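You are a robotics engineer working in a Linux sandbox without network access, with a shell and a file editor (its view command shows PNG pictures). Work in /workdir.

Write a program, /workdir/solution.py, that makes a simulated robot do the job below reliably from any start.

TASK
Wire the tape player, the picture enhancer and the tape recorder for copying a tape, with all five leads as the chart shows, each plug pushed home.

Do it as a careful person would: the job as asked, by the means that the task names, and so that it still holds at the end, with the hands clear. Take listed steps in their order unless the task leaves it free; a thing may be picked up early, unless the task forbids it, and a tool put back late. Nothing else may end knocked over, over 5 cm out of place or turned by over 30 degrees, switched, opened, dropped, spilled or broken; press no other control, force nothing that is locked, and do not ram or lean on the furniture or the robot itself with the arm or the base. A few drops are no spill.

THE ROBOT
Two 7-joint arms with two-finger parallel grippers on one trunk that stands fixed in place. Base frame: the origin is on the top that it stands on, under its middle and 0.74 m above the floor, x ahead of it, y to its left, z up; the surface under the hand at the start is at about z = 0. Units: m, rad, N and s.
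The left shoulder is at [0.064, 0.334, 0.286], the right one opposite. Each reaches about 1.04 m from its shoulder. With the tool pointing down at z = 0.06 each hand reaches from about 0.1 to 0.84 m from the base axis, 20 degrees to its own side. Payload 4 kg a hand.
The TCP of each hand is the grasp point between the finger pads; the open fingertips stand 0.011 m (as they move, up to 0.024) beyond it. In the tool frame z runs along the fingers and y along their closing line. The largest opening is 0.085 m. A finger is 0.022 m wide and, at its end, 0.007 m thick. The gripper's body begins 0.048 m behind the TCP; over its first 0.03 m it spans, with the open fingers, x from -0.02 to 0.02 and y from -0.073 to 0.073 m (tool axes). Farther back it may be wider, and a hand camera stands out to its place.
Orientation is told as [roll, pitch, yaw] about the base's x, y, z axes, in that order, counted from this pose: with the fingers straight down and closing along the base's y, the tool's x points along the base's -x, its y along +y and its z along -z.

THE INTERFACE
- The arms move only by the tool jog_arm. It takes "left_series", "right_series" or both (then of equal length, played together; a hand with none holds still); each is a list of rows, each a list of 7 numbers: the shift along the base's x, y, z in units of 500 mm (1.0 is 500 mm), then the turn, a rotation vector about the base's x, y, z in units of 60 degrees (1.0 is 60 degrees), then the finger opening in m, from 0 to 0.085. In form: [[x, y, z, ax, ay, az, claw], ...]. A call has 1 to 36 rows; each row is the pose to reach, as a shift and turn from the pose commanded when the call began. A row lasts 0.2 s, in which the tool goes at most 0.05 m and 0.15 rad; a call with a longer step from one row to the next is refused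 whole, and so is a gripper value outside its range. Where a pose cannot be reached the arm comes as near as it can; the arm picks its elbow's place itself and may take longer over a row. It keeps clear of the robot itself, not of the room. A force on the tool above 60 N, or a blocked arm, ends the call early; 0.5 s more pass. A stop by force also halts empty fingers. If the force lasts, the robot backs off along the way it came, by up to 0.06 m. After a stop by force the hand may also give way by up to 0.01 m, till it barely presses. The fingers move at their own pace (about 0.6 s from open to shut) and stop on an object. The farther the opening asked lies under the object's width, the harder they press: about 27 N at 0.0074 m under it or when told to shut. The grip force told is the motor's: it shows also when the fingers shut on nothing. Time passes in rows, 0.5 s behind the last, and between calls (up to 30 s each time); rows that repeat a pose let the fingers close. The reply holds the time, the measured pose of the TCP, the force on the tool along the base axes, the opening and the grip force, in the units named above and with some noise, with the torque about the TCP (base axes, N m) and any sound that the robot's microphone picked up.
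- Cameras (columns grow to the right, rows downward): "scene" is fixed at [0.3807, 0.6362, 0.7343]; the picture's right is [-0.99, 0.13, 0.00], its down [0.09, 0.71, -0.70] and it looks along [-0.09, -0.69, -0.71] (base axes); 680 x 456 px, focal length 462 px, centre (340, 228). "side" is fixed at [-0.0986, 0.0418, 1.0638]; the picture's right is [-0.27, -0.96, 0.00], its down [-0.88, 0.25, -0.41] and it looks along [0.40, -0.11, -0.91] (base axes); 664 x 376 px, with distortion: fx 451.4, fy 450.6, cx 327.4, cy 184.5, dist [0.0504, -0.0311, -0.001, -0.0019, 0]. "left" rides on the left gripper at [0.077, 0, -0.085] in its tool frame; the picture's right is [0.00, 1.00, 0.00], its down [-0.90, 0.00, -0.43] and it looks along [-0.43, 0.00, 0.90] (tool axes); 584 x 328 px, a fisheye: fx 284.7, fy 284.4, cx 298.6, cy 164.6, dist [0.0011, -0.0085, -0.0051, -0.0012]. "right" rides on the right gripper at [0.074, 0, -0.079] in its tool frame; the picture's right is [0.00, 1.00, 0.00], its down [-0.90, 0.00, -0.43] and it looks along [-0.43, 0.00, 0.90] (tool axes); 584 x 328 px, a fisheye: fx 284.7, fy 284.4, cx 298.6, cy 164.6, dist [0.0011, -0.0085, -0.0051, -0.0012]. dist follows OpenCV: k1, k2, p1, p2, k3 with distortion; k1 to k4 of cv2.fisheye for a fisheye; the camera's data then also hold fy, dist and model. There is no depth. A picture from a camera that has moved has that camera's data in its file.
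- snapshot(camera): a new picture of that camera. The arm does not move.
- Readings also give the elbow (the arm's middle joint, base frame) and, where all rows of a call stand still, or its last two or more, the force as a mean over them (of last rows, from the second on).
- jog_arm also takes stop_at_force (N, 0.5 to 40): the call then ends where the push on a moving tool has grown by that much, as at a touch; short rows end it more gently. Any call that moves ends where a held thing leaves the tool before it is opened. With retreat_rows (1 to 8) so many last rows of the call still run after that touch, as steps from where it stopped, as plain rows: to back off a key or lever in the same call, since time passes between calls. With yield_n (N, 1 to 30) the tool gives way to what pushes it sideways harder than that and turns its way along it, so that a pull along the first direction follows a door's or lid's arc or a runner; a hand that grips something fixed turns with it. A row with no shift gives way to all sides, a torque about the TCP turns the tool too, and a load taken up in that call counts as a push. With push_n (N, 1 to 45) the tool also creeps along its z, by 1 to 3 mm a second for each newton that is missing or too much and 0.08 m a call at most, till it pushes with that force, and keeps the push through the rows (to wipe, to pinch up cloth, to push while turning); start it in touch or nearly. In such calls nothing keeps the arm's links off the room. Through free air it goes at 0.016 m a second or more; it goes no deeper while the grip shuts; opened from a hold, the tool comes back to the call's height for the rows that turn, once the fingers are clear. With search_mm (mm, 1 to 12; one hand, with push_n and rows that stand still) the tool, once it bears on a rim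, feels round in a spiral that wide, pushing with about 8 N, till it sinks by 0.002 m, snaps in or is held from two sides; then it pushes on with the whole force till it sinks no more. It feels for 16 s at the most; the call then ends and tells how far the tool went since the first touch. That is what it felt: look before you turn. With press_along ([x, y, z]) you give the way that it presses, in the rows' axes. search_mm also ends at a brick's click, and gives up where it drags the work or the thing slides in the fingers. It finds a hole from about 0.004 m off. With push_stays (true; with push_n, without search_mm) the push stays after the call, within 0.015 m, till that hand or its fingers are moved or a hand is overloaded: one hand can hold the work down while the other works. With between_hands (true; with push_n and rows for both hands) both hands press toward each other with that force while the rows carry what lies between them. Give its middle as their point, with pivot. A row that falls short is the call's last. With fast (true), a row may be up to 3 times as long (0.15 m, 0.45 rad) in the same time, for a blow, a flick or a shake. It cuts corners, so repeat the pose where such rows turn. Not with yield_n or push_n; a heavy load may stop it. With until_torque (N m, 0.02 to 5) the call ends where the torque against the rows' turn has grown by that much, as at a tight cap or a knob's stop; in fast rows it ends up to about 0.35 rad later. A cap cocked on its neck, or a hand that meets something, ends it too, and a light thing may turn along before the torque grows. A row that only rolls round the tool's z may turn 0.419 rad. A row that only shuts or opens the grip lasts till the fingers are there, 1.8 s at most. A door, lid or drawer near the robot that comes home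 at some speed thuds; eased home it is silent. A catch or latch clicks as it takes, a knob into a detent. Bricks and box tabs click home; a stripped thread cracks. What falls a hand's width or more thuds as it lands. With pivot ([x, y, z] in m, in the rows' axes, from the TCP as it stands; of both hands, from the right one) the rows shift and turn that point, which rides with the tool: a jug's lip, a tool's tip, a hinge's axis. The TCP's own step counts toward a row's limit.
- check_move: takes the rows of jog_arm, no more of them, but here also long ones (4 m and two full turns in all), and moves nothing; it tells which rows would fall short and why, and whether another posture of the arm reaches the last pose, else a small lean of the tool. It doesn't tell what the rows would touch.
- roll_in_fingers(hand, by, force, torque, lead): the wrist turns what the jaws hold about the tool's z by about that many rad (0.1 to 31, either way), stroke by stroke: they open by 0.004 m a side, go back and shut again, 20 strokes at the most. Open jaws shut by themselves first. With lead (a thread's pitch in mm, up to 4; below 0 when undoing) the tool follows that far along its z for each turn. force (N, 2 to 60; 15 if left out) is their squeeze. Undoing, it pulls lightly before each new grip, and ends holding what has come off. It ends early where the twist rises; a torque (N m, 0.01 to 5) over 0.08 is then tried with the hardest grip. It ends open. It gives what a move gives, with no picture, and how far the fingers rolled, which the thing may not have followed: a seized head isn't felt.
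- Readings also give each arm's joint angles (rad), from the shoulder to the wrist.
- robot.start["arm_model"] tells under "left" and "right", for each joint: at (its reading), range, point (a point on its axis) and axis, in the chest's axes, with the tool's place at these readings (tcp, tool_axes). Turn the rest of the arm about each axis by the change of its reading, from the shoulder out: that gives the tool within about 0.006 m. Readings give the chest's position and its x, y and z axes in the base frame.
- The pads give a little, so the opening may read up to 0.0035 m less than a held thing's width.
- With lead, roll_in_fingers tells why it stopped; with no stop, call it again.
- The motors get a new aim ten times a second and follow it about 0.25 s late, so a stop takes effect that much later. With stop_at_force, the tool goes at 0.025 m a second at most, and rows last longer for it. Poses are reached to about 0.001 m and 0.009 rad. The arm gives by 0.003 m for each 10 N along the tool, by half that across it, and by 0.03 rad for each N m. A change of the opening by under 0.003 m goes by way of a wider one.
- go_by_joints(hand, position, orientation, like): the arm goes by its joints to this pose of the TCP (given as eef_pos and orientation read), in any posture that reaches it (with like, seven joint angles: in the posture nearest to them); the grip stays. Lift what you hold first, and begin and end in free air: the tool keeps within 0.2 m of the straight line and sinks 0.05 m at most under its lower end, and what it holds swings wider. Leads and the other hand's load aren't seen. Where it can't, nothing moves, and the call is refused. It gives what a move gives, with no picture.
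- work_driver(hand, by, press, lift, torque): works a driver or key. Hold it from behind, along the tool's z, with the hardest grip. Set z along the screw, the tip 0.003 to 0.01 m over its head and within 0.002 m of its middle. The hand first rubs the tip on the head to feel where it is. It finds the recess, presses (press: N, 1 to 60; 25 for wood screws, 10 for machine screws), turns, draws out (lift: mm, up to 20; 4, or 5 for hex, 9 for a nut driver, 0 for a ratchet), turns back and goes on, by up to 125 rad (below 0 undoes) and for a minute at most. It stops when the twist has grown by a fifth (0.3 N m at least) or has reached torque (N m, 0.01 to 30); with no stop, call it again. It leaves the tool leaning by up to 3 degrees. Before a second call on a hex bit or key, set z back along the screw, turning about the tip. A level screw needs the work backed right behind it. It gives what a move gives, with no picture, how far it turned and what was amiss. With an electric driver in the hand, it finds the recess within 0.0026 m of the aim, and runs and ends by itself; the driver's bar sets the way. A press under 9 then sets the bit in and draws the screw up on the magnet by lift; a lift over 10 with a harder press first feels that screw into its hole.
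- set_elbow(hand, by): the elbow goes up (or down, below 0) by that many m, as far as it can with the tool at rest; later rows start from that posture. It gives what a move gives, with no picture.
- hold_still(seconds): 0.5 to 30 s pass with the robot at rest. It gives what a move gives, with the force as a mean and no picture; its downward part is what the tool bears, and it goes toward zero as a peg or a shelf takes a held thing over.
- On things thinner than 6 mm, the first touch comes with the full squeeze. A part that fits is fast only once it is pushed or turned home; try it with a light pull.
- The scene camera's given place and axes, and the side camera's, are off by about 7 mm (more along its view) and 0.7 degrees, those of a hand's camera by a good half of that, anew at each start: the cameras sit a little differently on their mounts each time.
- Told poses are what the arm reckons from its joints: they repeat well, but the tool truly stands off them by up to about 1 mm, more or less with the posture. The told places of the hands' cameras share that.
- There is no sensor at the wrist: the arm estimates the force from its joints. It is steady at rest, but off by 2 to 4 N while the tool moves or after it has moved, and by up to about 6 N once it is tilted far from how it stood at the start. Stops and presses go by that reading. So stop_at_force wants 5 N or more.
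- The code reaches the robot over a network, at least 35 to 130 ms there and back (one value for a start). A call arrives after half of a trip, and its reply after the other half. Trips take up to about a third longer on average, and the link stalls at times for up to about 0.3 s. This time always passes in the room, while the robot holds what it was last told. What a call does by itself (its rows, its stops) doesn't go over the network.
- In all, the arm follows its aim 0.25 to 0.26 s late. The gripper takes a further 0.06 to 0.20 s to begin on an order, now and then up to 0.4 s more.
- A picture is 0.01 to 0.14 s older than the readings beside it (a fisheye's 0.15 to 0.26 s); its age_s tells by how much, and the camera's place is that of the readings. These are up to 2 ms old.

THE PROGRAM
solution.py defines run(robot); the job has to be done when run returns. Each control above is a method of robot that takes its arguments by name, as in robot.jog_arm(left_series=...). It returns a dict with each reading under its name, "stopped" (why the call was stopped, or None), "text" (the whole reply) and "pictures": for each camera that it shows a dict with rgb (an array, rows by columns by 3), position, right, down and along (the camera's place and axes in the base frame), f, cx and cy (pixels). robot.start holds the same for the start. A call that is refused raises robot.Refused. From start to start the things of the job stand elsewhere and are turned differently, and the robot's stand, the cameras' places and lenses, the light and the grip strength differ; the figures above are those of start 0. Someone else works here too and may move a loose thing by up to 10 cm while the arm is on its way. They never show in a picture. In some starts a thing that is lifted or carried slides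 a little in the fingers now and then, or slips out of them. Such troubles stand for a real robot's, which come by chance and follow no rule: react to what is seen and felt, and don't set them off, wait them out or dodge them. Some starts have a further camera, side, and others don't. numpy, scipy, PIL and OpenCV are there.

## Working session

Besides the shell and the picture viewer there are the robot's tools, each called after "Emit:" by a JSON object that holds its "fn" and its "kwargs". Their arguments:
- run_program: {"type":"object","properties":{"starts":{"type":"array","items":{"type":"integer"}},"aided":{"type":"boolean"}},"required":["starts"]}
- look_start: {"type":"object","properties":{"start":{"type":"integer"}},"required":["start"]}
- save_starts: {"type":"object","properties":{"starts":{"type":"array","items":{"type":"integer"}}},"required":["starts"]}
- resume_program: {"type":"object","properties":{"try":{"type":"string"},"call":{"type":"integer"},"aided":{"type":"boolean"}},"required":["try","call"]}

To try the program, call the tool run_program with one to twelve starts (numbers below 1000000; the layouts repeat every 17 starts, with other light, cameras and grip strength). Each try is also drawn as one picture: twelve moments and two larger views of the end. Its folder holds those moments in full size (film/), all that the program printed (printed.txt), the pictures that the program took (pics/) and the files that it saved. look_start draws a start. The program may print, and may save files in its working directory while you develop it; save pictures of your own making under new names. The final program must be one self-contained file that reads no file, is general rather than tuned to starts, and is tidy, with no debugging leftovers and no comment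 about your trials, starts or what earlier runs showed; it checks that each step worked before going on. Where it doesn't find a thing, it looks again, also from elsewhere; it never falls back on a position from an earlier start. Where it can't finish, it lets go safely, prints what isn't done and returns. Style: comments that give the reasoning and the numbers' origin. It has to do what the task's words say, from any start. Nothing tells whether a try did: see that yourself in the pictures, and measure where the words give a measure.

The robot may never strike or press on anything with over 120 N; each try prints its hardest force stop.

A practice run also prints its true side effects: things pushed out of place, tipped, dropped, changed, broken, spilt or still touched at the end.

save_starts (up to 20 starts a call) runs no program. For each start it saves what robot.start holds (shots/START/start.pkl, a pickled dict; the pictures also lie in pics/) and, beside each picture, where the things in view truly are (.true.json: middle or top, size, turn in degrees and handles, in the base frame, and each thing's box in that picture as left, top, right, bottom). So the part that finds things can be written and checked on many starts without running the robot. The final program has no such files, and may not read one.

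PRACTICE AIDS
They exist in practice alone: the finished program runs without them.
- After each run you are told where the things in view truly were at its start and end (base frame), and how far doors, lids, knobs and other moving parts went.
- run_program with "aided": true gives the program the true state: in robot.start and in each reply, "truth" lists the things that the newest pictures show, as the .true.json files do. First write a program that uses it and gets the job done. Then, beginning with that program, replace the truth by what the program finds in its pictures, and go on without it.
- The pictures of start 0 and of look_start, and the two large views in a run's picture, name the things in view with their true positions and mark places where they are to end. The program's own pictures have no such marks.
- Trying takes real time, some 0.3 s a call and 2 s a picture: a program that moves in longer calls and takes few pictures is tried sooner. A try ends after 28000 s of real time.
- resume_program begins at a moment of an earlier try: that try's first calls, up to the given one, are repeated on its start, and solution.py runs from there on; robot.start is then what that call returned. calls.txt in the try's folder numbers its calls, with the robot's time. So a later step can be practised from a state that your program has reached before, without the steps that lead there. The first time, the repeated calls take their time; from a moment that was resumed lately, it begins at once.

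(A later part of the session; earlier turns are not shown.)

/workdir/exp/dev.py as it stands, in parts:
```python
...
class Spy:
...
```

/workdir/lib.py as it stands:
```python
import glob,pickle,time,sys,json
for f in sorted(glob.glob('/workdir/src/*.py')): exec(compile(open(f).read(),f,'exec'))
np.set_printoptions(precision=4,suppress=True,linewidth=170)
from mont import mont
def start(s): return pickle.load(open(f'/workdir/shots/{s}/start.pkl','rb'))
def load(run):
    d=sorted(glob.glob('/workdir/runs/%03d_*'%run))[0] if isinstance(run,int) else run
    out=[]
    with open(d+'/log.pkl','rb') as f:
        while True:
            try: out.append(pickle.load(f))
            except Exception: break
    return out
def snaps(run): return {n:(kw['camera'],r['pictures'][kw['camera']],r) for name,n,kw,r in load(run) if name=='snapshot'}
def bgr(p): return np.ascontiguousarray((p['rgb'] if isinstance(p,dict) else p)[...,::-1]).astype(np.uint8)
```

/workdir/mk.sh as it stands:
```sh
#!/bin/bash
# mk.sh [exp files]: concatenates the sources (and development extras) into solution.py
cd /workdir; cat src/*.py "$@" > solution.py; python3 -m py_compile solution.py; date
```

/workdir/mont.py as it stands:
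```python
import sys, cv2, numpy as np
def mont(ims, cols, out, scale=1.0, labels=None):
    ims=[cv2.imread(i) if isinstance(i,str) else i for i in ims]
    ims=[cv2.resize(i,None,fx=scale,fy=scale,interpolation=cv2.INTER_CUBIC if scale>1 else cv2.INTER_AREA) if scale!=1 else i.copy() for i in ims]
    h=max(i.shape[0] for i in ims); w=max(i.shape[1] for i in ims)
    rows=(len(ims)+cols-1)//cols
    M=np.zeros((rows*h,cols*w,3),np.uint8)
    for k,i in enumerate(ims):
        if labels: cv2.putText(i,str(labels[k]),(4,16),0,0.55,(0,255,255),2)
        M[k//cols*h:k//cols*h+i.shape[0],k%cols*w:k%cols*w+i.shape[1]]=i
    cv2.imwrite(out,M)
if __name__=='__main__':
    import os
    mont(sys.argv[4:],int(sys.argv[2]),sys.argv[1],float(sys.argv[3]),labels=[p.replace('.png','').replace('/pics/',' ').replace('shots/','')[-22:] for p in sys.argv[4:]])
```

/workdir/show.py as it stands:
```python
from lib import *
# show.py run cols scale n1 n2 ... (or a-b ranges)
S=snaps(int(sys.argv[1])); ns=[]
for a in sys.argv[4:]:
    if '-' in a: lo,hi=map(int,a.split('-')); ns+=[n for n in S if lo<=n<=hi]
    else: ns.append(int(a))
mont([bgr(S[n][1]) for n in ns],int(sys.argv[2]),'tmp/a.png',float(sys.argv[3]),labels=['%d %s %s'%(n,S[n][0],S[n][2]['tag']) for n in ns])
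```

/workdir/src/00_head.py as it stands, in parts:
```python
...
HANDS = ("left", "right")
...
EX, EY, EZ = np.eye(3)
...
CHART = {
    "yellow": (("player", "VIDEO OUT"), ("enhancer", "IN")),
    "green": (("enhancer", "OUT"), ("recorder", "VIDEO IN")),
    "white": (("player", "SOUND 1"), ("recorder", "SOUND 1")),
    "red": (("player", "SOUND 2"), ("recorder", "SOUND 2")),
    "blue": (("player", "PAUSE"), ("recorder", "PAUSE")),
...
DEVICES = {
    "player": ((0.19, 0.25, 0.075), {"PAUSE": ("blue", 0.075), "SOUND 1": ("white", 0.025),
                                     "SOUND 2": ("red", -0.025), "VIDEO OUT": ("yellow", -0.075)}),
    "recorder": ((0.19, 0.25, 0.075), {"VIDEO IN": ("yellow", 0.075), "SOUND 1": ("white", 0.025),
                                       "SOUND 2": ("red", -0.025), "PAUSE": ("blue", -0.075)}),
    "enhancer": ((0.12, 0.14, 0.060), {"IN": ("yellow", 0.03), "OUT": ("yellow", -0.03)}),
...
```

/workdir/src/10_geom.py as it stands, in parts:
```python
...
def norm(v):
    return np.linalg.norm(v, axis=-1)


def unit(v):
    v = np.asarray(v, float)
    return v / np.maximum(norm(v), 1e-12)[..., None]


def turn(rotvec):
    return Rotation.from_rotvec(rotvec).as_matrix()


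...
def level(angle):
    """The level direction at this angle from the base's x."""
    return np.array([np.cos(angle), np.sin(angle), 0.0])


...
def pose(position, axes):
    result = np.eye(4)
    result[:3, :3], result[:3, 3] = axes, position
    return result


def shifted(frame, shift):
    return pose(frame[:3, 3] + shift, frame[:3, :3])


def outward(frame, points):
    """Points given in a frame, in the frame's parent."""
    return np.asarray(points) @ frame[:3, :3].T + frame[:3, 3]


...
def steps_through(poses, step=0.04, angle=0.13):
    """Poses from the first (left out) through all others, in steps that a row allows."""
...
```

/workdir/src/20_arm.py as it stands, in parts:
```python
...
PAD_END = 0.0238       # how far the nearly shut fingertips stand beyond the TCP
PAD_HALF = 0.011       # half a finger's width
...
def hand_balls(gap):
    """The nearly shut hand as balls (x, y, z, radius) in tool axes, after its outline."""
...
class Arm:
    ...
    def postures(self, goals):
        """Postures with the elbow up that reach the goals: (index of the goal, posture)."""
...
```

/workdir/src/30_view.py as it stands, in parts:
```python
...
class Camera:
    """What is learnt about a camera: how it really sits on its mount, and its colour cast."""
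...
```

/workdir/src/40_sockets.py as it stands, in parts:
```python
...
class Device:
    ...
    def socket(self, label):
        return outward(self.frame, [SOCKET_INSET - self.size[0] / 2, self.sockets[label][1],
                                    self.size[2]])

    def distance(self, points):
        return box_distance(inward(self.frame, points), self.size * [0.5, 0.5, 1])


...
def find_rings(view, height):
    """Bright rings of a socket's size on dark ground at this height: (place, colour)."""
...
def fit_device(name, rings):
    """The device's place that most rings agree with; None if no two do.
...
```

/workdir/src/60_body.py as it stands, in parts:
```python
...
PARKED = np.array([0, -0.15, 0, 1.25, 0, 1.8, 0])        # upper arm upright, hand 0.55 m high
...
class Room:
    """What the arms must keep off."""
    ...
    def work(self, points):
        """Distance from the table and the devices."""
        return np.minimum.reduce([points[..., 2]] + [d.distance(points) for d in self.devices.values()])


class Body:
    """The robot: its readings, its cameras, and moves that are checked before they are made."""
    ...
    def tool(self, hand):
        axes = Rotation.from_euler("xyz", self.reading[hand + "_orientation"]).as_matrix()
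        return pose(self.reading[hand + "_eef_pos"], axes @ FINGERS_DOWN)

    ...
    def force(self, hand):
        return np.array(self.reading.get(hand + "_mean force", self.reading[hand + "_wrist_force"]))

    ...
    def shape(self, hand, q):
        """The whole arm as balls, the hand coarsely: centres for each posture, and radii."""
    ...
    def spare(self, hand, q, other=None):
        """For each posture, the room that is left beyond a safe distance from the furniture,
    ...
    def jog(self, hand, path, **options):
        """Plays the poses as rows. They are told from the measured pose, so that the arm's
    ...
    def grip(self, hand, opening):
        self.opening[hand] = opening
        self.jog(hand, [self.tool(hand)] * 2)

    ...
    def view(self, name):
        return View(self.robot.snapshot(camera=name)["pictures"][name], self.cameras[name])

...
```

View /workdir/tmp/a.png

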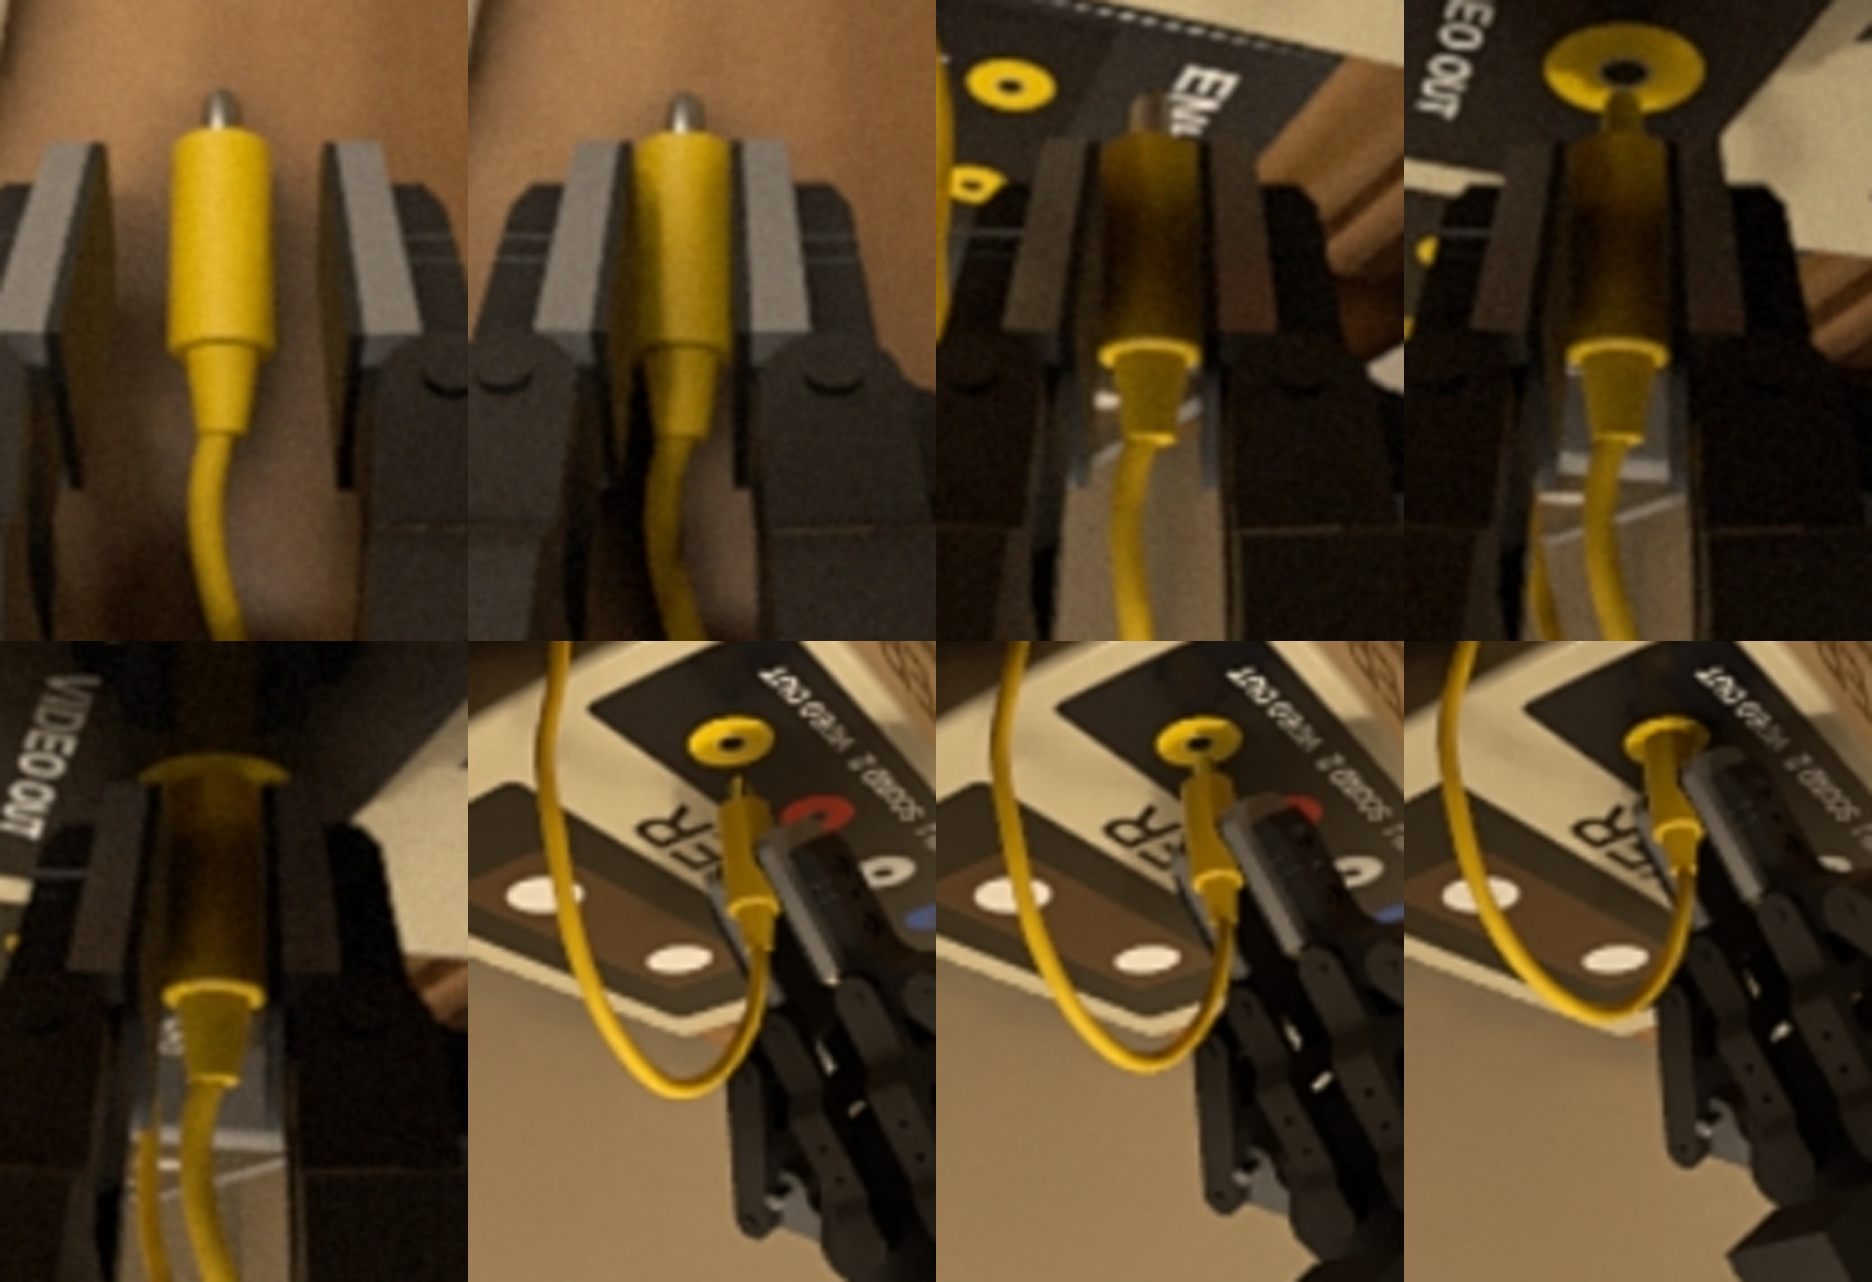

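```bash
cd /workdir && python3 - <<'E'
import pickle,numpy as np
I,S,fh,ah=pickle.load(open('runs/005_start12/I.pkl','rb'))
open('exp/e3.py','w').write(f"I=np.array({I.tolist()});S=np.array({S.tolist()})\n"+'''
def run(robot):
    print(list(robot.start))
    import os; print(os.getcwd(),os.path.exists('/workdir/shots/12/start.pkl'),os.listdir('.'))
    robot=Spy(robot); robot.verbose=False
    b=Body.__new__(Body); b.robot=robot; b.reading=robot.start; b.opening={'left':0,'right':0.085}; b.cameras={n:Camera(n) for n in('left','right','scene','side')}
    h='left'; ey=unit(I[:3,1]*[1,1,0]); ex=np.cross(ey,EZ)
    def mv(T,step=0.02,**o):
        p=steps_through([b.tool(h),T],step); return b.jog(h,p+p[-1:],**o)
    def poke(dx,dy,tilt,search=False):
        R=turn(ey*np.radians(tilt)); tip=S-0.01*EZ
        T=pose(tip+R@(I[:3,3]-tip)+ex*dx/1000+ey*dy/1000,R@I[:3,:3])
        mv(shifted(T,0.014*EZ)); f0=b.force(h)
        st=mv(shifted(T,-0.008*EZ),0.002,stop_at_force=15)
        print('POKE',dx,dy,tilt,'-> d',(b.tool(h)-T)[:3,3]@np.c_[ex,ey,EZ]*1000,'F',b.force(h)-f0,'snap' in b.reading['text'])
        if search:
            b.jog(h,[b.tool(h)]*2,push_n=16,search_mm=5,press_along=[0,0,-1])
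            print('SEARCH -> d',(b.tool(h)-T)[:3,3]@np.c_[ex,ey,EZ]*1000,'F',b.force(h)-f0,'snap' in b.reading['text'])
        b.view('right')
        mv(shifted(b.tool(h),0.016*EZ),0.003)
    for a in ((0,0,0),(1,0,0),(-1,0,0),(0,1,0),(0,-1,0),(2,0,0),(-2,0,0),(0,2,0),(0,-2,0),(0,3,0,True),(3.5,0,0,True),(0,0,4),(0,0,-4),(0,0,9),(0,0,-9),(0,0,0)): poke(*a)
    mv(shifted(I,0.014*EZ)); b.view('right'); b.view('left')
    mv(shifted(I,-0.008*EZ),0.002,stop_at_force=15)
    robot.verbose=True
    for k in range(5): mv(shifted(b.tool(h),0.0015*EZ))
    mv(shifted(I,-0.008*EZ),0.002,stop_at_force=20)
    b.grip(h,0.026); b.view('left')
    mv(shifted(b.tool(h),-0.05*I[:3,2])); b.view('left');b.view('right')
    mv(shifted(b.tool(h),-0.12*I[:3,2])); b.view('left');b.view('right');b.view('scene');b.view('side')
''')
E
./mk.sh exp/dev.py exp/e3.py
```

```text
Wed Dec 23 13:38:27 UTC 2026
```

Emit:
{"fn": "resume_program", "kwargs": {"try": "005_start12", "call": 55}}

```text
start 12: the program ran to its end; ended at 241 s after 86 calls; force stops 0; side effects: none; picture: runs/006_start12/film.png
truly, at the start (base frame, m): yellow lead middle [0.363, 0.226, 0.002]; yellow plug middle [0.353, 0.397, 0.007], turned 7.0 degrees; yellow plug middle [0.373, 0.054, 0.007], turned 8.0 degrees; green lead middle [0.388, -0.181, 0.002]; green plug middle [0.393, -0.009, 0.007], turned 3.0 degrees; green plug middle [0.382, -0.352, 0.007], turned 2.0 degrees; white lead middle [0.318, 0.107, 0.002]; white plug middle [0.312, 0.438, 0.007], turned 8.0 degrees; white plug middle [0.325, -0.225, 0.006], turned 2.0 degrees; red lead middle [0.221, 0.012, 0.003]; red plug middle [0.258, 0.341, 0.006], turned -4.0 degrees; red plug middle [0.192, -0.317, 0.006], turned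 177.0 degrees; blue lead middle [0.2, -0.066, 0.002]; blue plug middle [0.136, 0.328, 0.007], turned 12.0 degrees; blue plug middle [0.225, -0.457, 0.006], turned -14.0 degrees; tape player middle [0.518, 0.22, 0.038], turned -90.0 degrees
truly, at the end (base frame, m): yellow lead middle [0.452, 0.089, 0.078]; yellow plug middle [0.465, 0.145, 0.089], turned -74.0 degrees; yellow plug middle [0.353, 0.034, 0.007], turned -55.0 degrees; green lead middle [0.388, -0.181, 0.002]; green plug middle [0.393, -0.009, 0.007], turned 3.0 degrees; green plug middle [0.382, -0.352, 0.007], turned 2.0 degrees; white lead middle [0.318, 0.107, 0.002]; white plug middle [0.312, 0.438, 0.007], turned 6.0 degrees; white plug middle [0.325, -0.225, 0.007], turned 4.0 degrees; red lead middle [0.221, 0.012, 0.003]; red plug middle [0.258, 0.341, 0.006], turned -4.0 degrees; red plug middle [0.192, -0.317, 0.006], turned 177.0 degrees; blue lead middle [0.2, -0.066, 0.002]; blue plug middle [0.136, 0.328, 0.007], turned 12.0 degrees; picture enhancer middle [0.48, 0.006, 0.03], turned -90.0 degrees; tape player middle [0.518, 0.22, 0.038], turned -90.0 degrees
, 0.122] F [-1.0, 0.5, 0.1] gap 0.0128 heard: pop
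   #52 201.5 jog_arm left [0.4585, 0.162, 0.1037] F [-1.5, 0.6, 0.4] gap 0.0128 heard: snap stopped in row 12 (left hand): the force on the tool changed by as much as was asked; the commanded pose now lies on the row's line, as far along as the tool got
POKE 0 0 -4 -> d [ 0.2342  0.241  -0.7902] F [-1.  -1.5  2.2] True
   #54 203.6 jog_arm left [0.458, 0.162, 0.1196] F [1.5, 2.2, -1.3] gap 0.0128 heard: pop
   #56 207.7 jog_arm left [0.4622, 0.1534, 0.1111] F [0.4, 0.3, -0.8] gap 0.0128 stopped in row 10 (left hand): the force on the tool changed by as much as was asked; the commanded pose now lies on the row's line, as far along as the tool got
POKE 0 0 9 -> d [0.2141 0.8059 3.3927] F [ 0.5 -0.3 -1.1] False
   #60 214.2 jog_arm left [0.4574, 0.1651, 0.1056] F [-0.7, 1.2, -0.7] gap 0.0128 stopped in row 11 (left hand): the force on the tool changed by as much as was asked; the commanded pose now lies on the row's line, as far along as the tool got
POKE 0 0 -9 -> d [0.3152 0.2572 2.8986] F [-1.3  0.  -2.8] False
   #64 220.6 jog_arm left [0.4594, 0.16, 0.1044] F [-0.6, 1.2, 1.3] gap 0.0128 heard: snap stopped in row 12 (left hand): the force on the tool changed by as much as was asked; the commanded pose now lies on the row's line, as far along as the tool got
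POKE 0 0 0 -> d [-0.3796  0.4095 -1.3055] F [-1.6  0.1  0.7] True
   #66 222.8 jog_arm left [0.4593, 0.1597, 0.1201] F [0.0, 0.9, -1.1] gap 0.0128 heard: pop
   #70 227.3 jog_arm left [0.4595, 0.16, 0.1046] F [0.3, 2.0, 2.0] gap 0.0128 heard: snap stopped in row 13 (left hand): the force on the tool changed by as much as was asked; the commanded pose now lies on the row's line, as far along as the tool got
   #71 228.3 jog_arm left [0.4595, 0.1599, 0.1046] F [0.4, 1.8, -1.0] gap 0.0128
   #72 229.3 jog_arm left [0.4596, 0.1598, 0.1047] F [0.4, 1.8, -7.9] gap 0.0128
   #73 230.3 jog_arm left [0.4596, 0.1598, 0.1062] F [-0.2, 3.0, -7.9] gap 0.0128
   #74 231.4 jog_arm left [0.4594, 0.1597, 0.1078] F [-0.5, 3.2, -8.1] gap 0.0128
   #75 232.4 jog_arm left [0.4595, 0.1599, 0.1133] F [-3.1, 4.6, -1.7] gap 0.0128 heard: pop
   #76 234.8 jog_arm left [0.4597, 0.1595, 0.1046] F [-5.0, 5.0, 13.0] gap 0.0128 heard: snap
   #77 237.1 jog_arm left [0.4596, 0.1594, 0.1046] F [-0.4, 2.23, -0.02] gap 0.0265
   #79 238.6 jog_arm left [0.4507, 0.1834, 0.1398] F [-1.0, -1.5, -0.3] gap 0.0265
   #82 240.8 jog_arm left [0.4307, 0.2393, 0.2441] F [0.2, 1.1, 0.4] gap 0.0265
```

```bash
cd /workdir; ls runs; cut -c1-330 runs/006*/printed.txt | sed 's/the force on the tool changed by as much as was asked.*measured one//'
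```

```text
002_start12
003_start12
004_start12
005_start12
006_start12
['stopped', 'text', 'time', 'left_eef_pos', 'left_orientation', 'left_wrist_force', 'left_ft_torque', 'left_finger_gap', 'left_grip_force', 'left_joint angles', 'left_elbow', 'right_eef_pos', 'right_orientation', 'right_wrist_force', 'right_ft_torque', 'right_finger_gap', 'right_grip_force', 'right_joint angles', 'right_elbow', 
/workdir/runs/006_start12 True ['.link', 'solution.py', 'printed.txt']
   #2 122.2 jog_arm left [0.4592, 0.1597, 0.1046] F [0.2, 1.4, 1.8] gap 0.0128 heard: snap stopped in row 12 (left hand): the force on the tool changed by as much as was asked; the commanded pose now lies on the row's line, as far along as the tool got
POKE 0 0 0 -> d [-0.1652  0.1197 -1.1055] F [ 1.2 -0.9  1.9] True
   #4 124.3 jog_arm left [0.4588, 0.1599, 0.1211] F [-1.6, 0.8, -2.7] gap 0.0128 heard: pop
   #6 128.4 jog_arm left [0.4593, 0.1596, 0.1048] F [0.5, 1.2, 0.2] gap 0.0128 heard: snap stopped in row 12 (left hand): the force on the tool changed by as much as was asked; the commanded pose now lies on the row's line, as far along as the tool got
POKE 1 0 0 -> d [-1.0372  0.1798 -0.9055] F [2.  0.4 1.6] True
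   #8 130.6 jog_arm left [0.4594, 0.1593, 0.1212] F [-0.8, 1.1, -1.0] gap 0.0128 heard: pop
   #10 134.7 jog_arm left [0.459, 0.1601, 0.1049] F [-1.9, 0.3, 0.6] gap 0.0128 heard: snap stopped in row 12 (left hand): the force on the tool changed by as much as was asked; the commanded pose now lies on the row's line, as far along as the tool got
POKE -1 0 0 -> d [ 0.3907  0.0671 -0.8055] F [-0.9  0.2  0.3] True
   #12 136.8 jog_arm left [0.4587, 0.1598, 0.1208] F [-0.4, 1.4, -1.0] gap 0.0128 heard: pop
   #14 140.3 jog_arm left [0.4592, 0.16, 0.107] F [-3.5, 0.7, -3.2] gap 0.0128 stopped in row 9 (left hand): the force on the tool changed by as much as was asked; the commanded pose now lies on the row's line, as far along as the tool got
POKE 0 1 0 -> d [-0.4474 -0.7786  1.2945] F [-3.1  1.5 -2.7] False
   #18 146.8 jog_arm left [0.4593, 0.16, 0.1048] F [-1.5, -0.9, 0.1] gap 0.0128 heard: snap stopped in row 13 (left hand): the force on the tool changed by as much as was asked; the commanded pose now lies on the row's line, as far along as the tool got
POKE 0 -1 0 -> d [-0.4135  1.3155 -0.9055] F [-1.  -3.   0.4] True
   #20 148.9 jog_arm left [0.4589, 0.1603, 0.1213] F [-0.6, 1.3, -0.1] gap 0.0128 heard: pop
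   #22 152.2 jog_arm left [0.4596, 0.1589, 0.1133] F [-2.7, 3.2, 4.6] gap 0.0128 stopped in row 8 (left hand): the force on the tool changed by as much as was asked; the commanded pose now lies on the row's line, as far along as the tool got
POKE 2 0 0 -> d [-1.2769  0.2247  7.5945] F [-3.   1.5  3.4] False
   #26 158.3 jog_arm left [0.459, 0.1602, 0.1046] F [-1.5, 0.3, 2.7] gap 0.0128 heard: snap stopped in row 12 (left hand): the force on the tool changed by as much as was asked; the commanded pose now lies on the row's line, as far along as the tool got
POKE -2 0 0 -> d [ 1.2967  0.101  -1.1055] F [ 0.2 -2.1  2.9] True
   #28 160.4 jog_arm left [0.4589, 0.1598, 0.1211] F [-1.8, 0.2, -0.3] gap 0.0128 heard: pop
   #30 163.8 jog_arm left [0.4596, 0.1604, 0.1123] F [-3.9, -0.2, -0.3] gap 0.0128 stopped in row 8 (left hand): the force on the tool changed by as much as was asked; the commanded pose now lies on the row's line, as far along as the tool got
POKE 0 2 0 -> d [-0.6881 -1.2667  6.5945] F [-2.9 -2.2 -0.3] False
   #34 169.9 jog_arm left [0.4592, 0.1595, 0.1046] F [-0.2, 3.6, 13.2] gap 0.0128 heard: snap
POKE 0 -2 0 -> d [ 0.023   2.0519 -1.1055] F [ 0.7  2.5 14.8] True
   #36 172.1 jog_arm left [0.459, 0.1594, 0.114] F [1.1, 0.8, -1.9] gap 0.0128 heard: pop
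   #38 175.4 jog_arm left [0.4599, 0.1598, 0.1129] F [-4.1, -0.2, 1.6] gap 0.0128 stopped in row 9 (left hand): the force on the tool changed by as much as was asked; the commanded pose now lies on the row's line, as far along as the tool got
POKE 0 3 0 -> d [-0.0219 -2.1879  7.1945] F [-3.  -1.7  1. ] False
   #39 179.0 jog_arm left [0.4584, 0.1605, 0.1041] F [-2.89, 1.41, 7.09] gap 0.0128 the left tool went since the first touch: [-0.0011, 0.0007, -0.0073] heard: snap stopped in row 2 (left hand): it sank and bears again, or is held from two sides; the commanded pose is now the measured one
SEARCH -> d [-1.189  -3.3617 -1.6055] F [-1.79 -0.09  6.49] True
   #41 181.2 jog_arm left [0.4587, 0.1607, 0.1204] F [-0.6, 3.5, -0.7] gap 0.0128 heard: pop
   #43 184.6 jog_arm left [0.4602, 0.1569, 0.1136] F [-0.8, 2.9, 1.1] gap 0.0128 stopped in row 8 (left hand): the force on the tool changed by as much as was asked; the commanded pose now lies on the row's line, as far along as the tool got
POKE 3.5 0 0 -> d [-0.692   0.1111  7.8945] F [-1.1  1.2  1.5] False
   #44 188.6 jog_arm left [0.4593, 0.1593, 0.1041] F [-2.21, 2.59, 8.58] gap 0.0128 the left tool went since the first touch: [-0.001, 0.0028, -0.0094] heard: snap stopped in row 2 (left hand): it sank and bears again, or is held from two sides; the commanded pose is now the measured one
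SEARCH -> d [-3.2549  0.0781 -1.6055] F [-2.51  0.89  8.98] True
   #46 190.8 jog_arm left [0.4592, 0.1591, 0.1202] F [0.0, 2.1, -1.4] gap 0.0128 heard: pop
   #48 195.1 jog_arm left [0.4602, 0.1574, 0.1058] F [-0.5, 0.2, 0.1] gap 0.0128 heard: snap stopped in row 12 (left hand): the force on the tool changed by as much as was asked; the commanded pose now lies on the row's line, as far along as the tool got
POKE 0 0 4 -> d [-0.5408  0.2806 -0.9224] F [ 0.6 -1.8  0. ] True
   #50 197.2 jog_arm left [0.4605, 0.1575, 0.122] F [-1.0, 0.5, 0.1] gap 0.0128 heard: pop
   #52 201.5 jog_arm left [0.4585, 0.162, 0.1037] F [-1.5, 0.6, 0.4] gap 0.0128 heard: snap stopped in row 12 (left hand): the force on the tool changed by as much as was asked; the commanded pose now lies on the row's line, as far along as the tool got
POKE 0 0 -4 -> d [ 0.2342  0.241  -0.7902] F [-1.  -1.5  2.2] True
   #54 203.6 jog_arm left [0.458, 0.162, 0.1196] F [1.5, 2.2, -1.3] gap 0.0128 heard: pop
   #56 207.7 jog_arm left [0.4622, 0.1534, 0.1111] F [0.4, 0.3, -0.8] gap 0.0128 stopped in row 10 (left hand): the force on the tool changed by as much as was asked; the commanded pose now lies on the row's line, as far along as the tool got
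POKE 0 0 9 -> d [0.2141 0.8059 3.3927] F [ 0.5 -0.3 -1.1] False
   #60 214.2 jog_arm left [0.4574, 0.1651, 0.1056] F [-0.7, 1.2, -0.7] gap 0.0128 stopped in row 11 (left hand): the force on the tool changed by as much as was asked; the commanded pose now lies on the row's line, as far along as the tool got
POKE 0 0 -9 -> d [0.3152 0.2572 2.8986] F [-1.3  0.  -2.8] False
   #64 220.6 jog_arm left [0.4594, 0.16, 0.1044] F [-0.6, 1.2, 1.3] gap 0.0128 heard: snap stopped in row 12 (left hand): the force on the tool changed by as much as was asked; the commanded pose now lies on the row's line, as far along as the tool got
POKE 0 0 0 -> d [-0.3796  0.4095 -1.3055] F [-1.6  0.1  0.7] True
   #66 222.8 jog_arm left [0.4593, 0.1597, 0.1201] F [0.0, 0.9, -1.1] gap 0.0128 heard: pop
   #70 227.3 jog_arm left [0.4595, 0.16, 0.1046] F [0.3, 2.0, 2.0] gap 0.0128 heard: snap stopped in row 13 (left hand): the force on the tool changed by as much as was asked; the commanded pose now lies on the row's line, as far along as the tool got
   #71 228.3 jog_arm left [0.4595, 0.1599, 0.1046] F [0.4, 1.8, -1.0] gap 0.0128
   #72 229.3 jog_arm left [0.4596, 0.1598, 0.1047] F [0.4, 1.8, -7.9] gap 0.0128
   #73 230.3 jog_arm left [0.4596, 0.1598, 0.1062] F [-0.2, 3.0, -7.9] gap 0.0128
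   #74 231.4 jog_arm left [0.4594, 0.1597, 0.1078] F [-0.5, 3.2, -8.1] gap 0.0128
   #75 232.4 jog_arm left [0.4595, 0.1599, 0.1133] F [-3.1, 4.6, -1.7] gap 0.0128 heard: pop
   #76 234.8 jog_arm left [0.4597, 0.1595, 0.1046] F [-5.0, 5.0, 13.0] gap 0.0128 heard: snap
   #77 237.1 jog_arm left [0.4596, 0.1594, 0.1046] F [-0.4, 2.23, -0.02] gap 0.0265
   #79 238.6 jog_arm left [0.4507, 0.1834, 0.1398] F [-1.0, -1.5, -0.3] gap 0.0265
   #82 240.8 jog_arm left [0.4307, 0.2393, 0.2441] F [0.2, 1.1, 0.4] gap 0.0265
```

```bash
cd /workdir && python3 show.py 6 3 1.0 67 68 80 81 83 84 85 86; python3 - <<'E'
import json
T=json.load(open('/workdir/shots/12/pics/000_scene.true.json'))['things']
print([t for t in T if t['name']=='yellow plug'])
E
```

```text
[{'name': 'yellow plug', 'centre': [0.353, 0.397, 0.007], 'size': [0.013, 0.013, 0.048], 'yaw': 7.0, 'tilt': 90, 'foot_top_z': [0.0, 0.013], 'box': [388, 364, 404, 392]}, {'name': 'yellow plug', 'centre': [0.373, 0.054, 0.007], 'size': [0.013, 0.013, 0.048], 'yaw': 8.0, 'tilt': 90, 'foot_top_z': [0.0, 0.013], 'box': [320, 228, 331, 244]}]Traceback (most recent call last):
  File "/workdir/show.py", line 7, in <module>
    mont([bgr(S[n][1]) for n in ns],int(sys.argv[2]),'tmp/a.png',float(sys.argv[3]),labels=['%d %s %s'%(n,S[n][0],S[n][2]['tag']) for n in ns])
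              ~^^^
KeyError: 67
```

View /workdir/tmp/a.png

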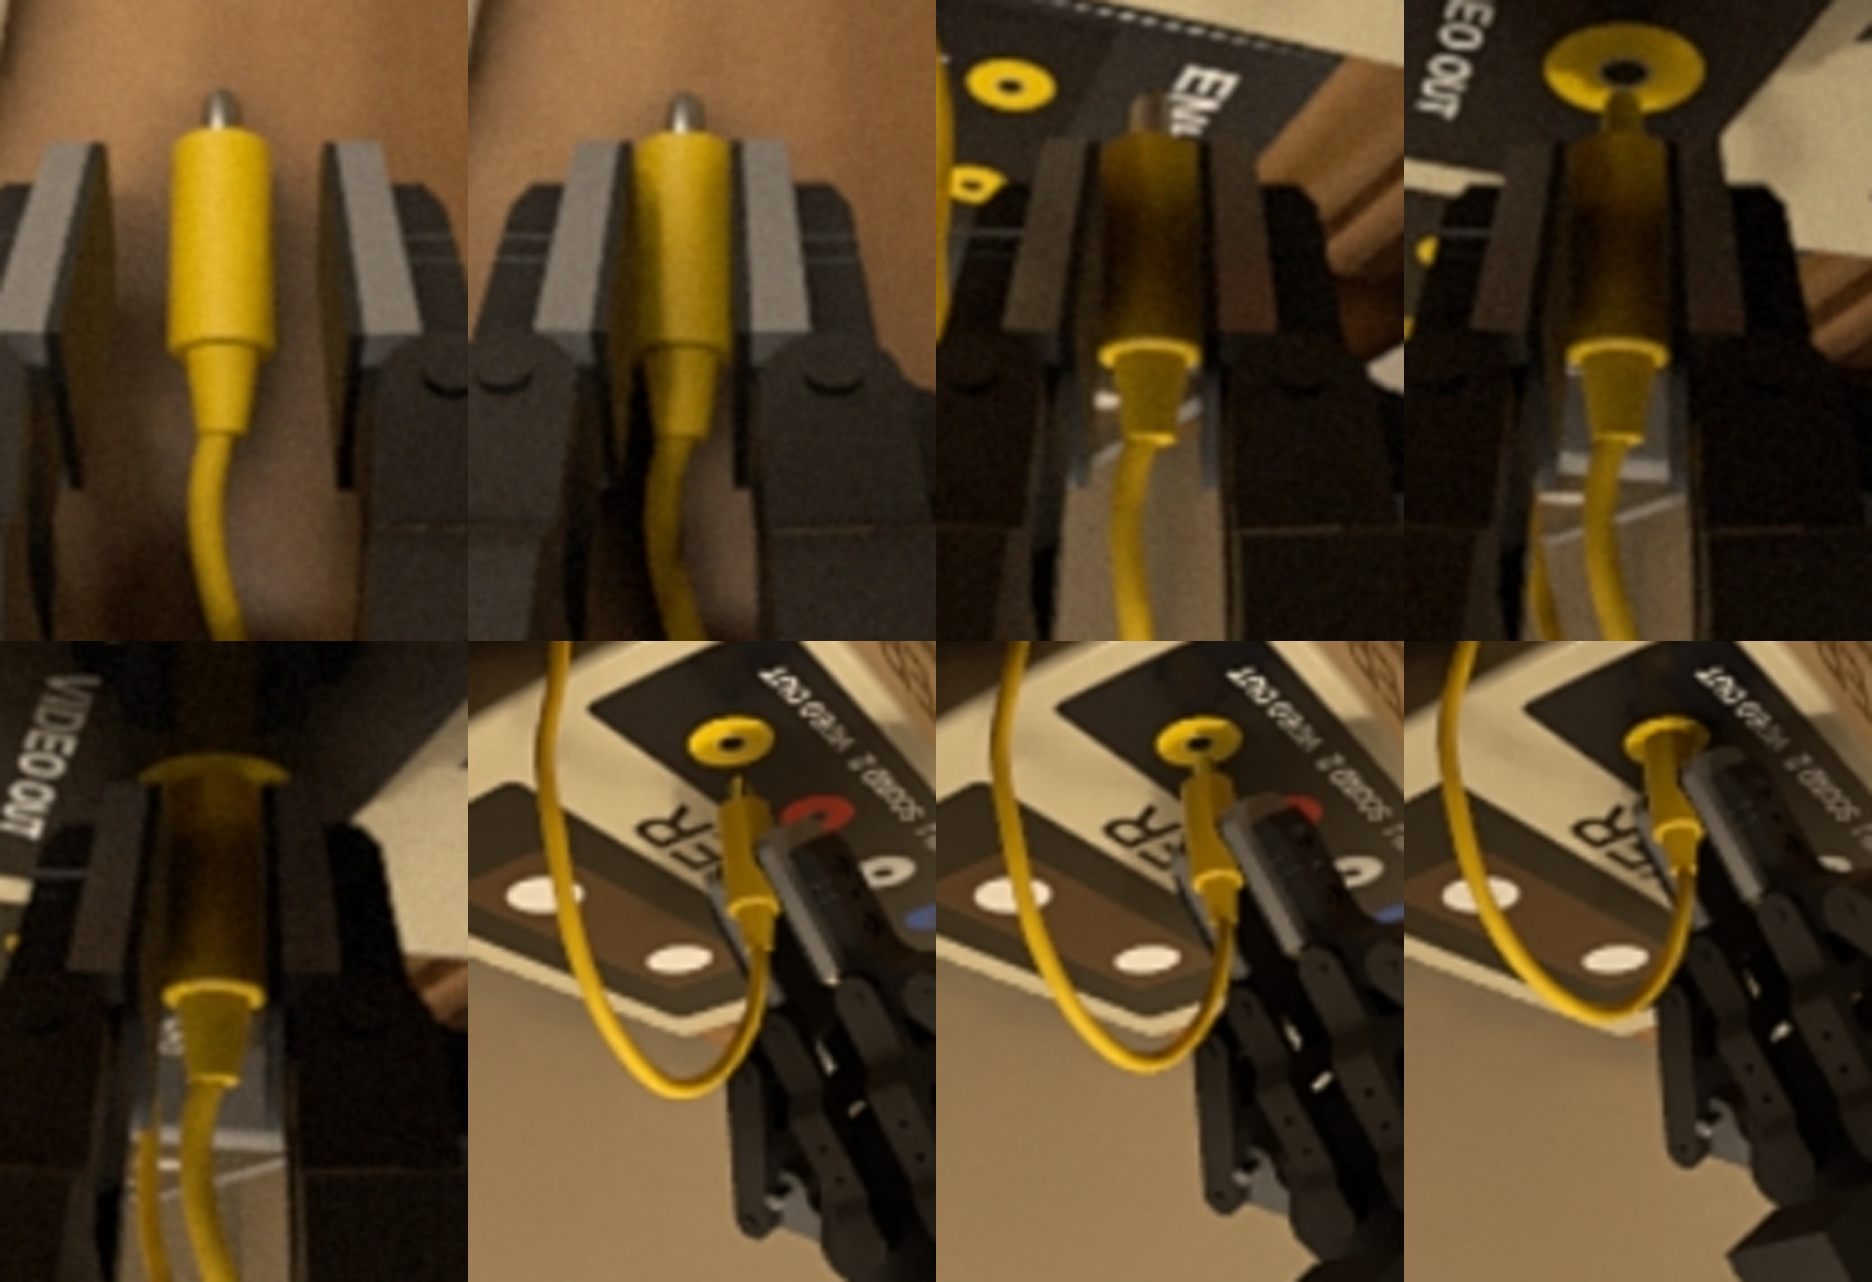

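```bash
cd /workdir && python3 show.py 6 3 0.9 80-86; python3 - <<'E'
import json
T=json.load(open('/workdir/shots/12/pics/000_scene.true.json'))['things']
print([t for t in T if t['name']=='blue plug'][:1])
E
```

```text
[{'name': 'blue plug', 'centre': [0.136, 0.328, 0.007], 'size': [0.013, 0.013, 0.052], 'yaw': 12.0, 'tilt': 90, 'foot_top_z': [0.0, 0.013], 'box': [493, 302, 514, 325]}]
```

View /workdir/tmp/a.png

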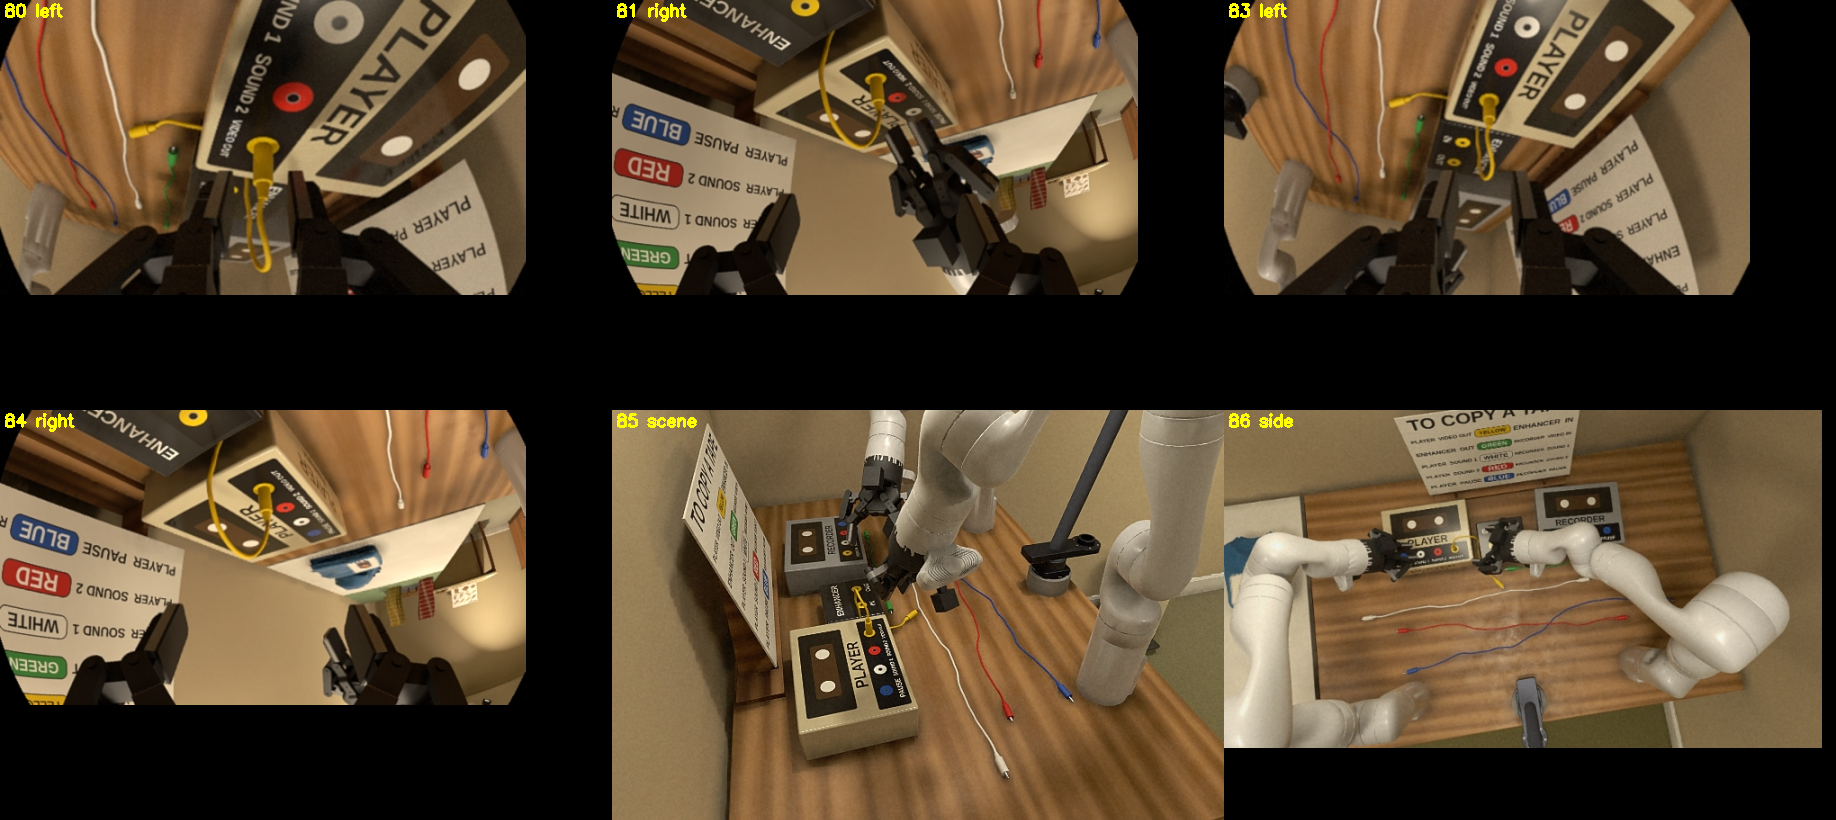

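```bash
cd /workdir && cat >> lib.py <<'E'
def truth(n):
    T={}
    for f in glob.glob(f'/workdir/shots/{n}/pics/*.true.json'):
        for t in json.load(open(f))['things']: T[(t['name'],tuple(t['centre']))]=t
    return list(T.values())
class Fake:
    def __init__(s,n): s.start=start(n)
E
cat > k4.py <<'E'
from lib import *
def gpose(face,axis,up,alpha):
    z=axis*np.sin(alpha)-up*np.cos(alpha); x=axis*np.cos(alpha)+up*np.sin(alpha)
    corner=face-axis*(0.0045+0.022*np.cos(alpha))-up*0.006
    return pose(corner+x*PAD_HALF-z*PAD_END,np.c_[x,np.cross(z,x),z])
B=hand_balls(0.024)
for s in range(17):
    b=Body(Fake(s))
    V=[v for v in b.first_views if v.camera.name in HANDS]
    devh={n:fit_device(n,[r for v in V for r in find_rings(v,DEVICES[n][0][2])]) for n in DEVICES}
    dev={n:fit_device(n,[r for v in b.first_views for r in find_rings(v,DEVICES[n][0][2])]) for n in DEVICES}
    b.room=Room(dev)
    T=truth(s)
    L={c:[norm(np.diff(t['corners'],axis=0)).sum().round(3) for t in T if t['name']==c+' lead'][:1] for c in CHART}
    print(s,[v.fisheye for v in V],[v.rgb.shape[:2] for v in V][0],V[0].focal.round(),[d is not None for d in devh.values()],'gaps',[round(float(dev['enhancer'].distance(outward(dev[n].frame,[-0.095,sg*0.125,0.03]))),3) for n,sg in(('player',-1),('recorder',1))],
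      ' '.join('%.3f/%s'%(norm(dev[a].socket(la)-dev[c].socket(lc)),L[k][0] if L[k] else '') for k,((a,la),(c,lc)) in CHART.items()))
    if s in(0,3,12,6):
      for n,l in (('player','VIDEO OUT'),('enhancer','IN'),('enhancer','OUT'),('recorder','VIDEO IN')):
        S=dev[n].socket(l); out=''
        for al in (10,20,30,42):
            az=np.radians(np.arange(90,271,15)); G=[gpose(S,-EZ,level(a),np.radians(al)) for a in az]
            ok=[(b.room.work(outward(g,B[:,:3]))-B[:,3]).min()>0.002 for g in G]
            F=np.zeros(len(G),int)
            for k,h in enumerate(HANDS):
                i,q=b.arms[h].postures(G); sp=b.spare(h,q,PARKED); F[np.unique(i[sp>0])]+=k+1
            out+=' %d:'%al+''.join('.LRB'[f] if o else '_' for f,o in zip(F,ok))
        print('    ',S.round(2),out)
print(b.arms['left'].low,b.arms['left'].high)
E
python3 k4.py
```

```text
0 [True, True] (328, 584) [285. 284.] [True, True, True] gaps [0.03, 0.039] 0.122/0.6 0.127/0.601 0.457/1.213 0.457/0.618 0.607/1.513
     [0.36 0.03 0.08]  10:___.RR..LL___ 20:___.RR.BLL___ 30:___.RRBBLLL__ 42:BRRRRRBBLLLBB
     [ 0.36 -0.09  0.06]  10:_____________ 20:__RRB.LL..___ 30:__RRBBLL..L__ 42:__RBBBLL..L__
     [ 0.36 -0.15  0.06]  10:_____________ 20:__BB.BL...___ 30:__BBBLL...___ 42:__BBBLL...L__
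     [ 0.35 -0.27  0.08]  10:__B..L....R__ 20:__BBLL.....__ 30:__BBL......__ 42:BBBLL......RR
1 [True, True] (328, 584) [285. 284.] [True, True, True] gaps [0.021, 0.025] 0.117/0.301 0.116/0.3 0.438/0.62 0.438/0.618 0.588/0.761
2 [True, True] (328, 584) [285. 284.] [True, True, True] gaps [0.029, 0.037] 0.118/0.601 0.124/0.599 0.446/1.24 0.446/1.241 0.596/1.521
3 [True, True] (328, 584) [285. 284.] [True, True, True] gaps [0.028, 0.059] 0.116/0.533 0.137/0.594 0.458/1.24 0.458/1.24 0.607/1.451
     [0.46 0.03 0.07]  10:___RRR.BLLB__ 20:__RRRRBBLLB__ 30:__RRRRBBLLB__ 42:LBBRRBBBBBBBB
     [ 0.46 -0.09  0.06]  10:_____________ 20:___BBBBLLL___ 30:___BBBBLLL___ 42:__BBBBBLLLB__
     [ 0.46 -0.15  0.06]  10:_____________ 20:___BBBLLL____ 30:___BBBLLLL___ 42:__BBBBLLLL___
     [ 0.44 -0.28  0.07]  10:__BBBL....R__ 20:__BBLL....R__ 30:_BBBLL....R__ 42:BBBBLL....RRR
4 [True, True] (328, 584) [285. 284.] [True, True, True] gaps [0.048, 0.034] 0.136/0.6 0.126/0.299 0.468/0.609 0.468/1.226 0.617/1.521
5 [True, True] (328, 584) [285. 284.] [True, True, True] gaps [0.043, 0.03] 0.131/0.599 0.122/0.286 0.462/0.537 0.462/1.238 0.612/0.76
6 [True, True] (328, 584) [285. 284.] [True, True, True] gaps [0.036, 0.025] 0.126/0.3 0.118/0.6 0.451/1.238 0.451/0.62 0.601/1.52
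     [0.46 0.09 0.08]  10:__LRRRBBBB___ 20:__.RRRRBBB___ 30:__RRRRRBBBB__ 42:LLBRRRBBBBBBB
     [ 0.45 -0.03  0.06]  10:_____________ 20:__BRRBBLLLL__ 30:__BRRBBLLLL__ 42:__BBBBBBLLB__
     [ 0.45 -0.09  0.06]  10:_____________ 20:__BBBBLLLL.__ 30:__BBBBLLLLL__ 42:__BBBBBLLLB__
     [ 0.46 -0.21  0.07]  10:___BBLL...___ 20:___BBLL...___ 30:__BBBLL...___ 42:BBBBBLLLL.RRR
7 [True, True] (328, 584) [285. 284.] [True, True, True] gaps [0.025, 0.027] 0.116/0.299 0.116/0.6 0.440/1.226 0.440/0.616 0.589/1.52
8 [True, True] (328, 584) [285. 284.] [True, True, True] gaps [0.028, 0.066] 0.114/0.602 0.143/0.3 0.456/0.616 0.456/1.22 0.605/1.52
9 [True, True] (328, 584) [285. 284.] [True, True, True] gaps [0.042, 0.042] 0.129/0.297 0.137/0.59 0.472/1.24 0.472/0.621 0.622/0.76
10 [True, True] (328, 584) [285. 284.] [True, True, True] gaps [0.052, 0.044] 0.132/0.6 0.132/0.599 0.470/1.238 0.471/1.241 0.620/1.519
11 [True, True] (328, 584) [285. 284.] [True, True, True] gaps [0.043, 0.046] 0.134/0.601 0.131/0.601 0.471/1.238 0.471/1.237 0.621/0.733
12 [True, True] (328, 584) [285. 284.] [True, True, True] gaps [0.018, 0.033] 0.109/0.599 0.127/0.299 0.444/1.24 0.444/0.618 0.594/1.487
     [0.47 0.13 0.08]  10:___R.RRBBB___ 20:__LRRRRBBB___ 30:__LRRRRBBBB__ 42:LLLRRRRBBBBBB
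     [0.47 0.03 0.06]  10:_____________ 20:____RRBBLLB__ 30:__BRRRBBBLB__ 42:__BRRBBBBBB__
     [ 0.47 -0.03  0.06]  10:_____________ 20:__BRRBBLLL___ 30:__BRBBBLLLB__ 42:__BBBBBBLLB__
     [ 0.47 -0.16  0.08]  10:___BBBL...___ 20:__BBBBLLL.___ 30:__BBBBLLLL___ 42:BBBBBBLLLLRRR
13 [True, True] (328, 584) [285. 284.] [True, True, True] gaps [0.046, 0.053] 0.128/0.3 0.139/0.598 0.470/1.237 0.471/0.615 0.620/1.52
14 [True, True] (328, 584) [285. 284.] [True, True, True] gaps [0.056, 0.061] 0.137/0.3 0.138/0.3 0.473/1.238 0.473/1.24 0.623/0.76
15 [True, True] (328, 584) [285. 284.] [True, True, True] gaps [0.053, 0.042] 0.134/0.6 0.123/0.596 0.458/1.234 0.458/0.609 0.608/0.76
16 [True, True] (328, 584) [285. 284.] [True, True, True] gaps [0.045, 0.045] 0.138/0.299 0.135/0.299 0.480/0.619 0.480/0.615 0.630/1.483
[-3.0543 -2.1991 -3.0543  0.0349 -3.0543 -2.042  -3.0543] [3.0543 2.1991 3.0543 2.5307 3.0543 2.042  3.0543]
```

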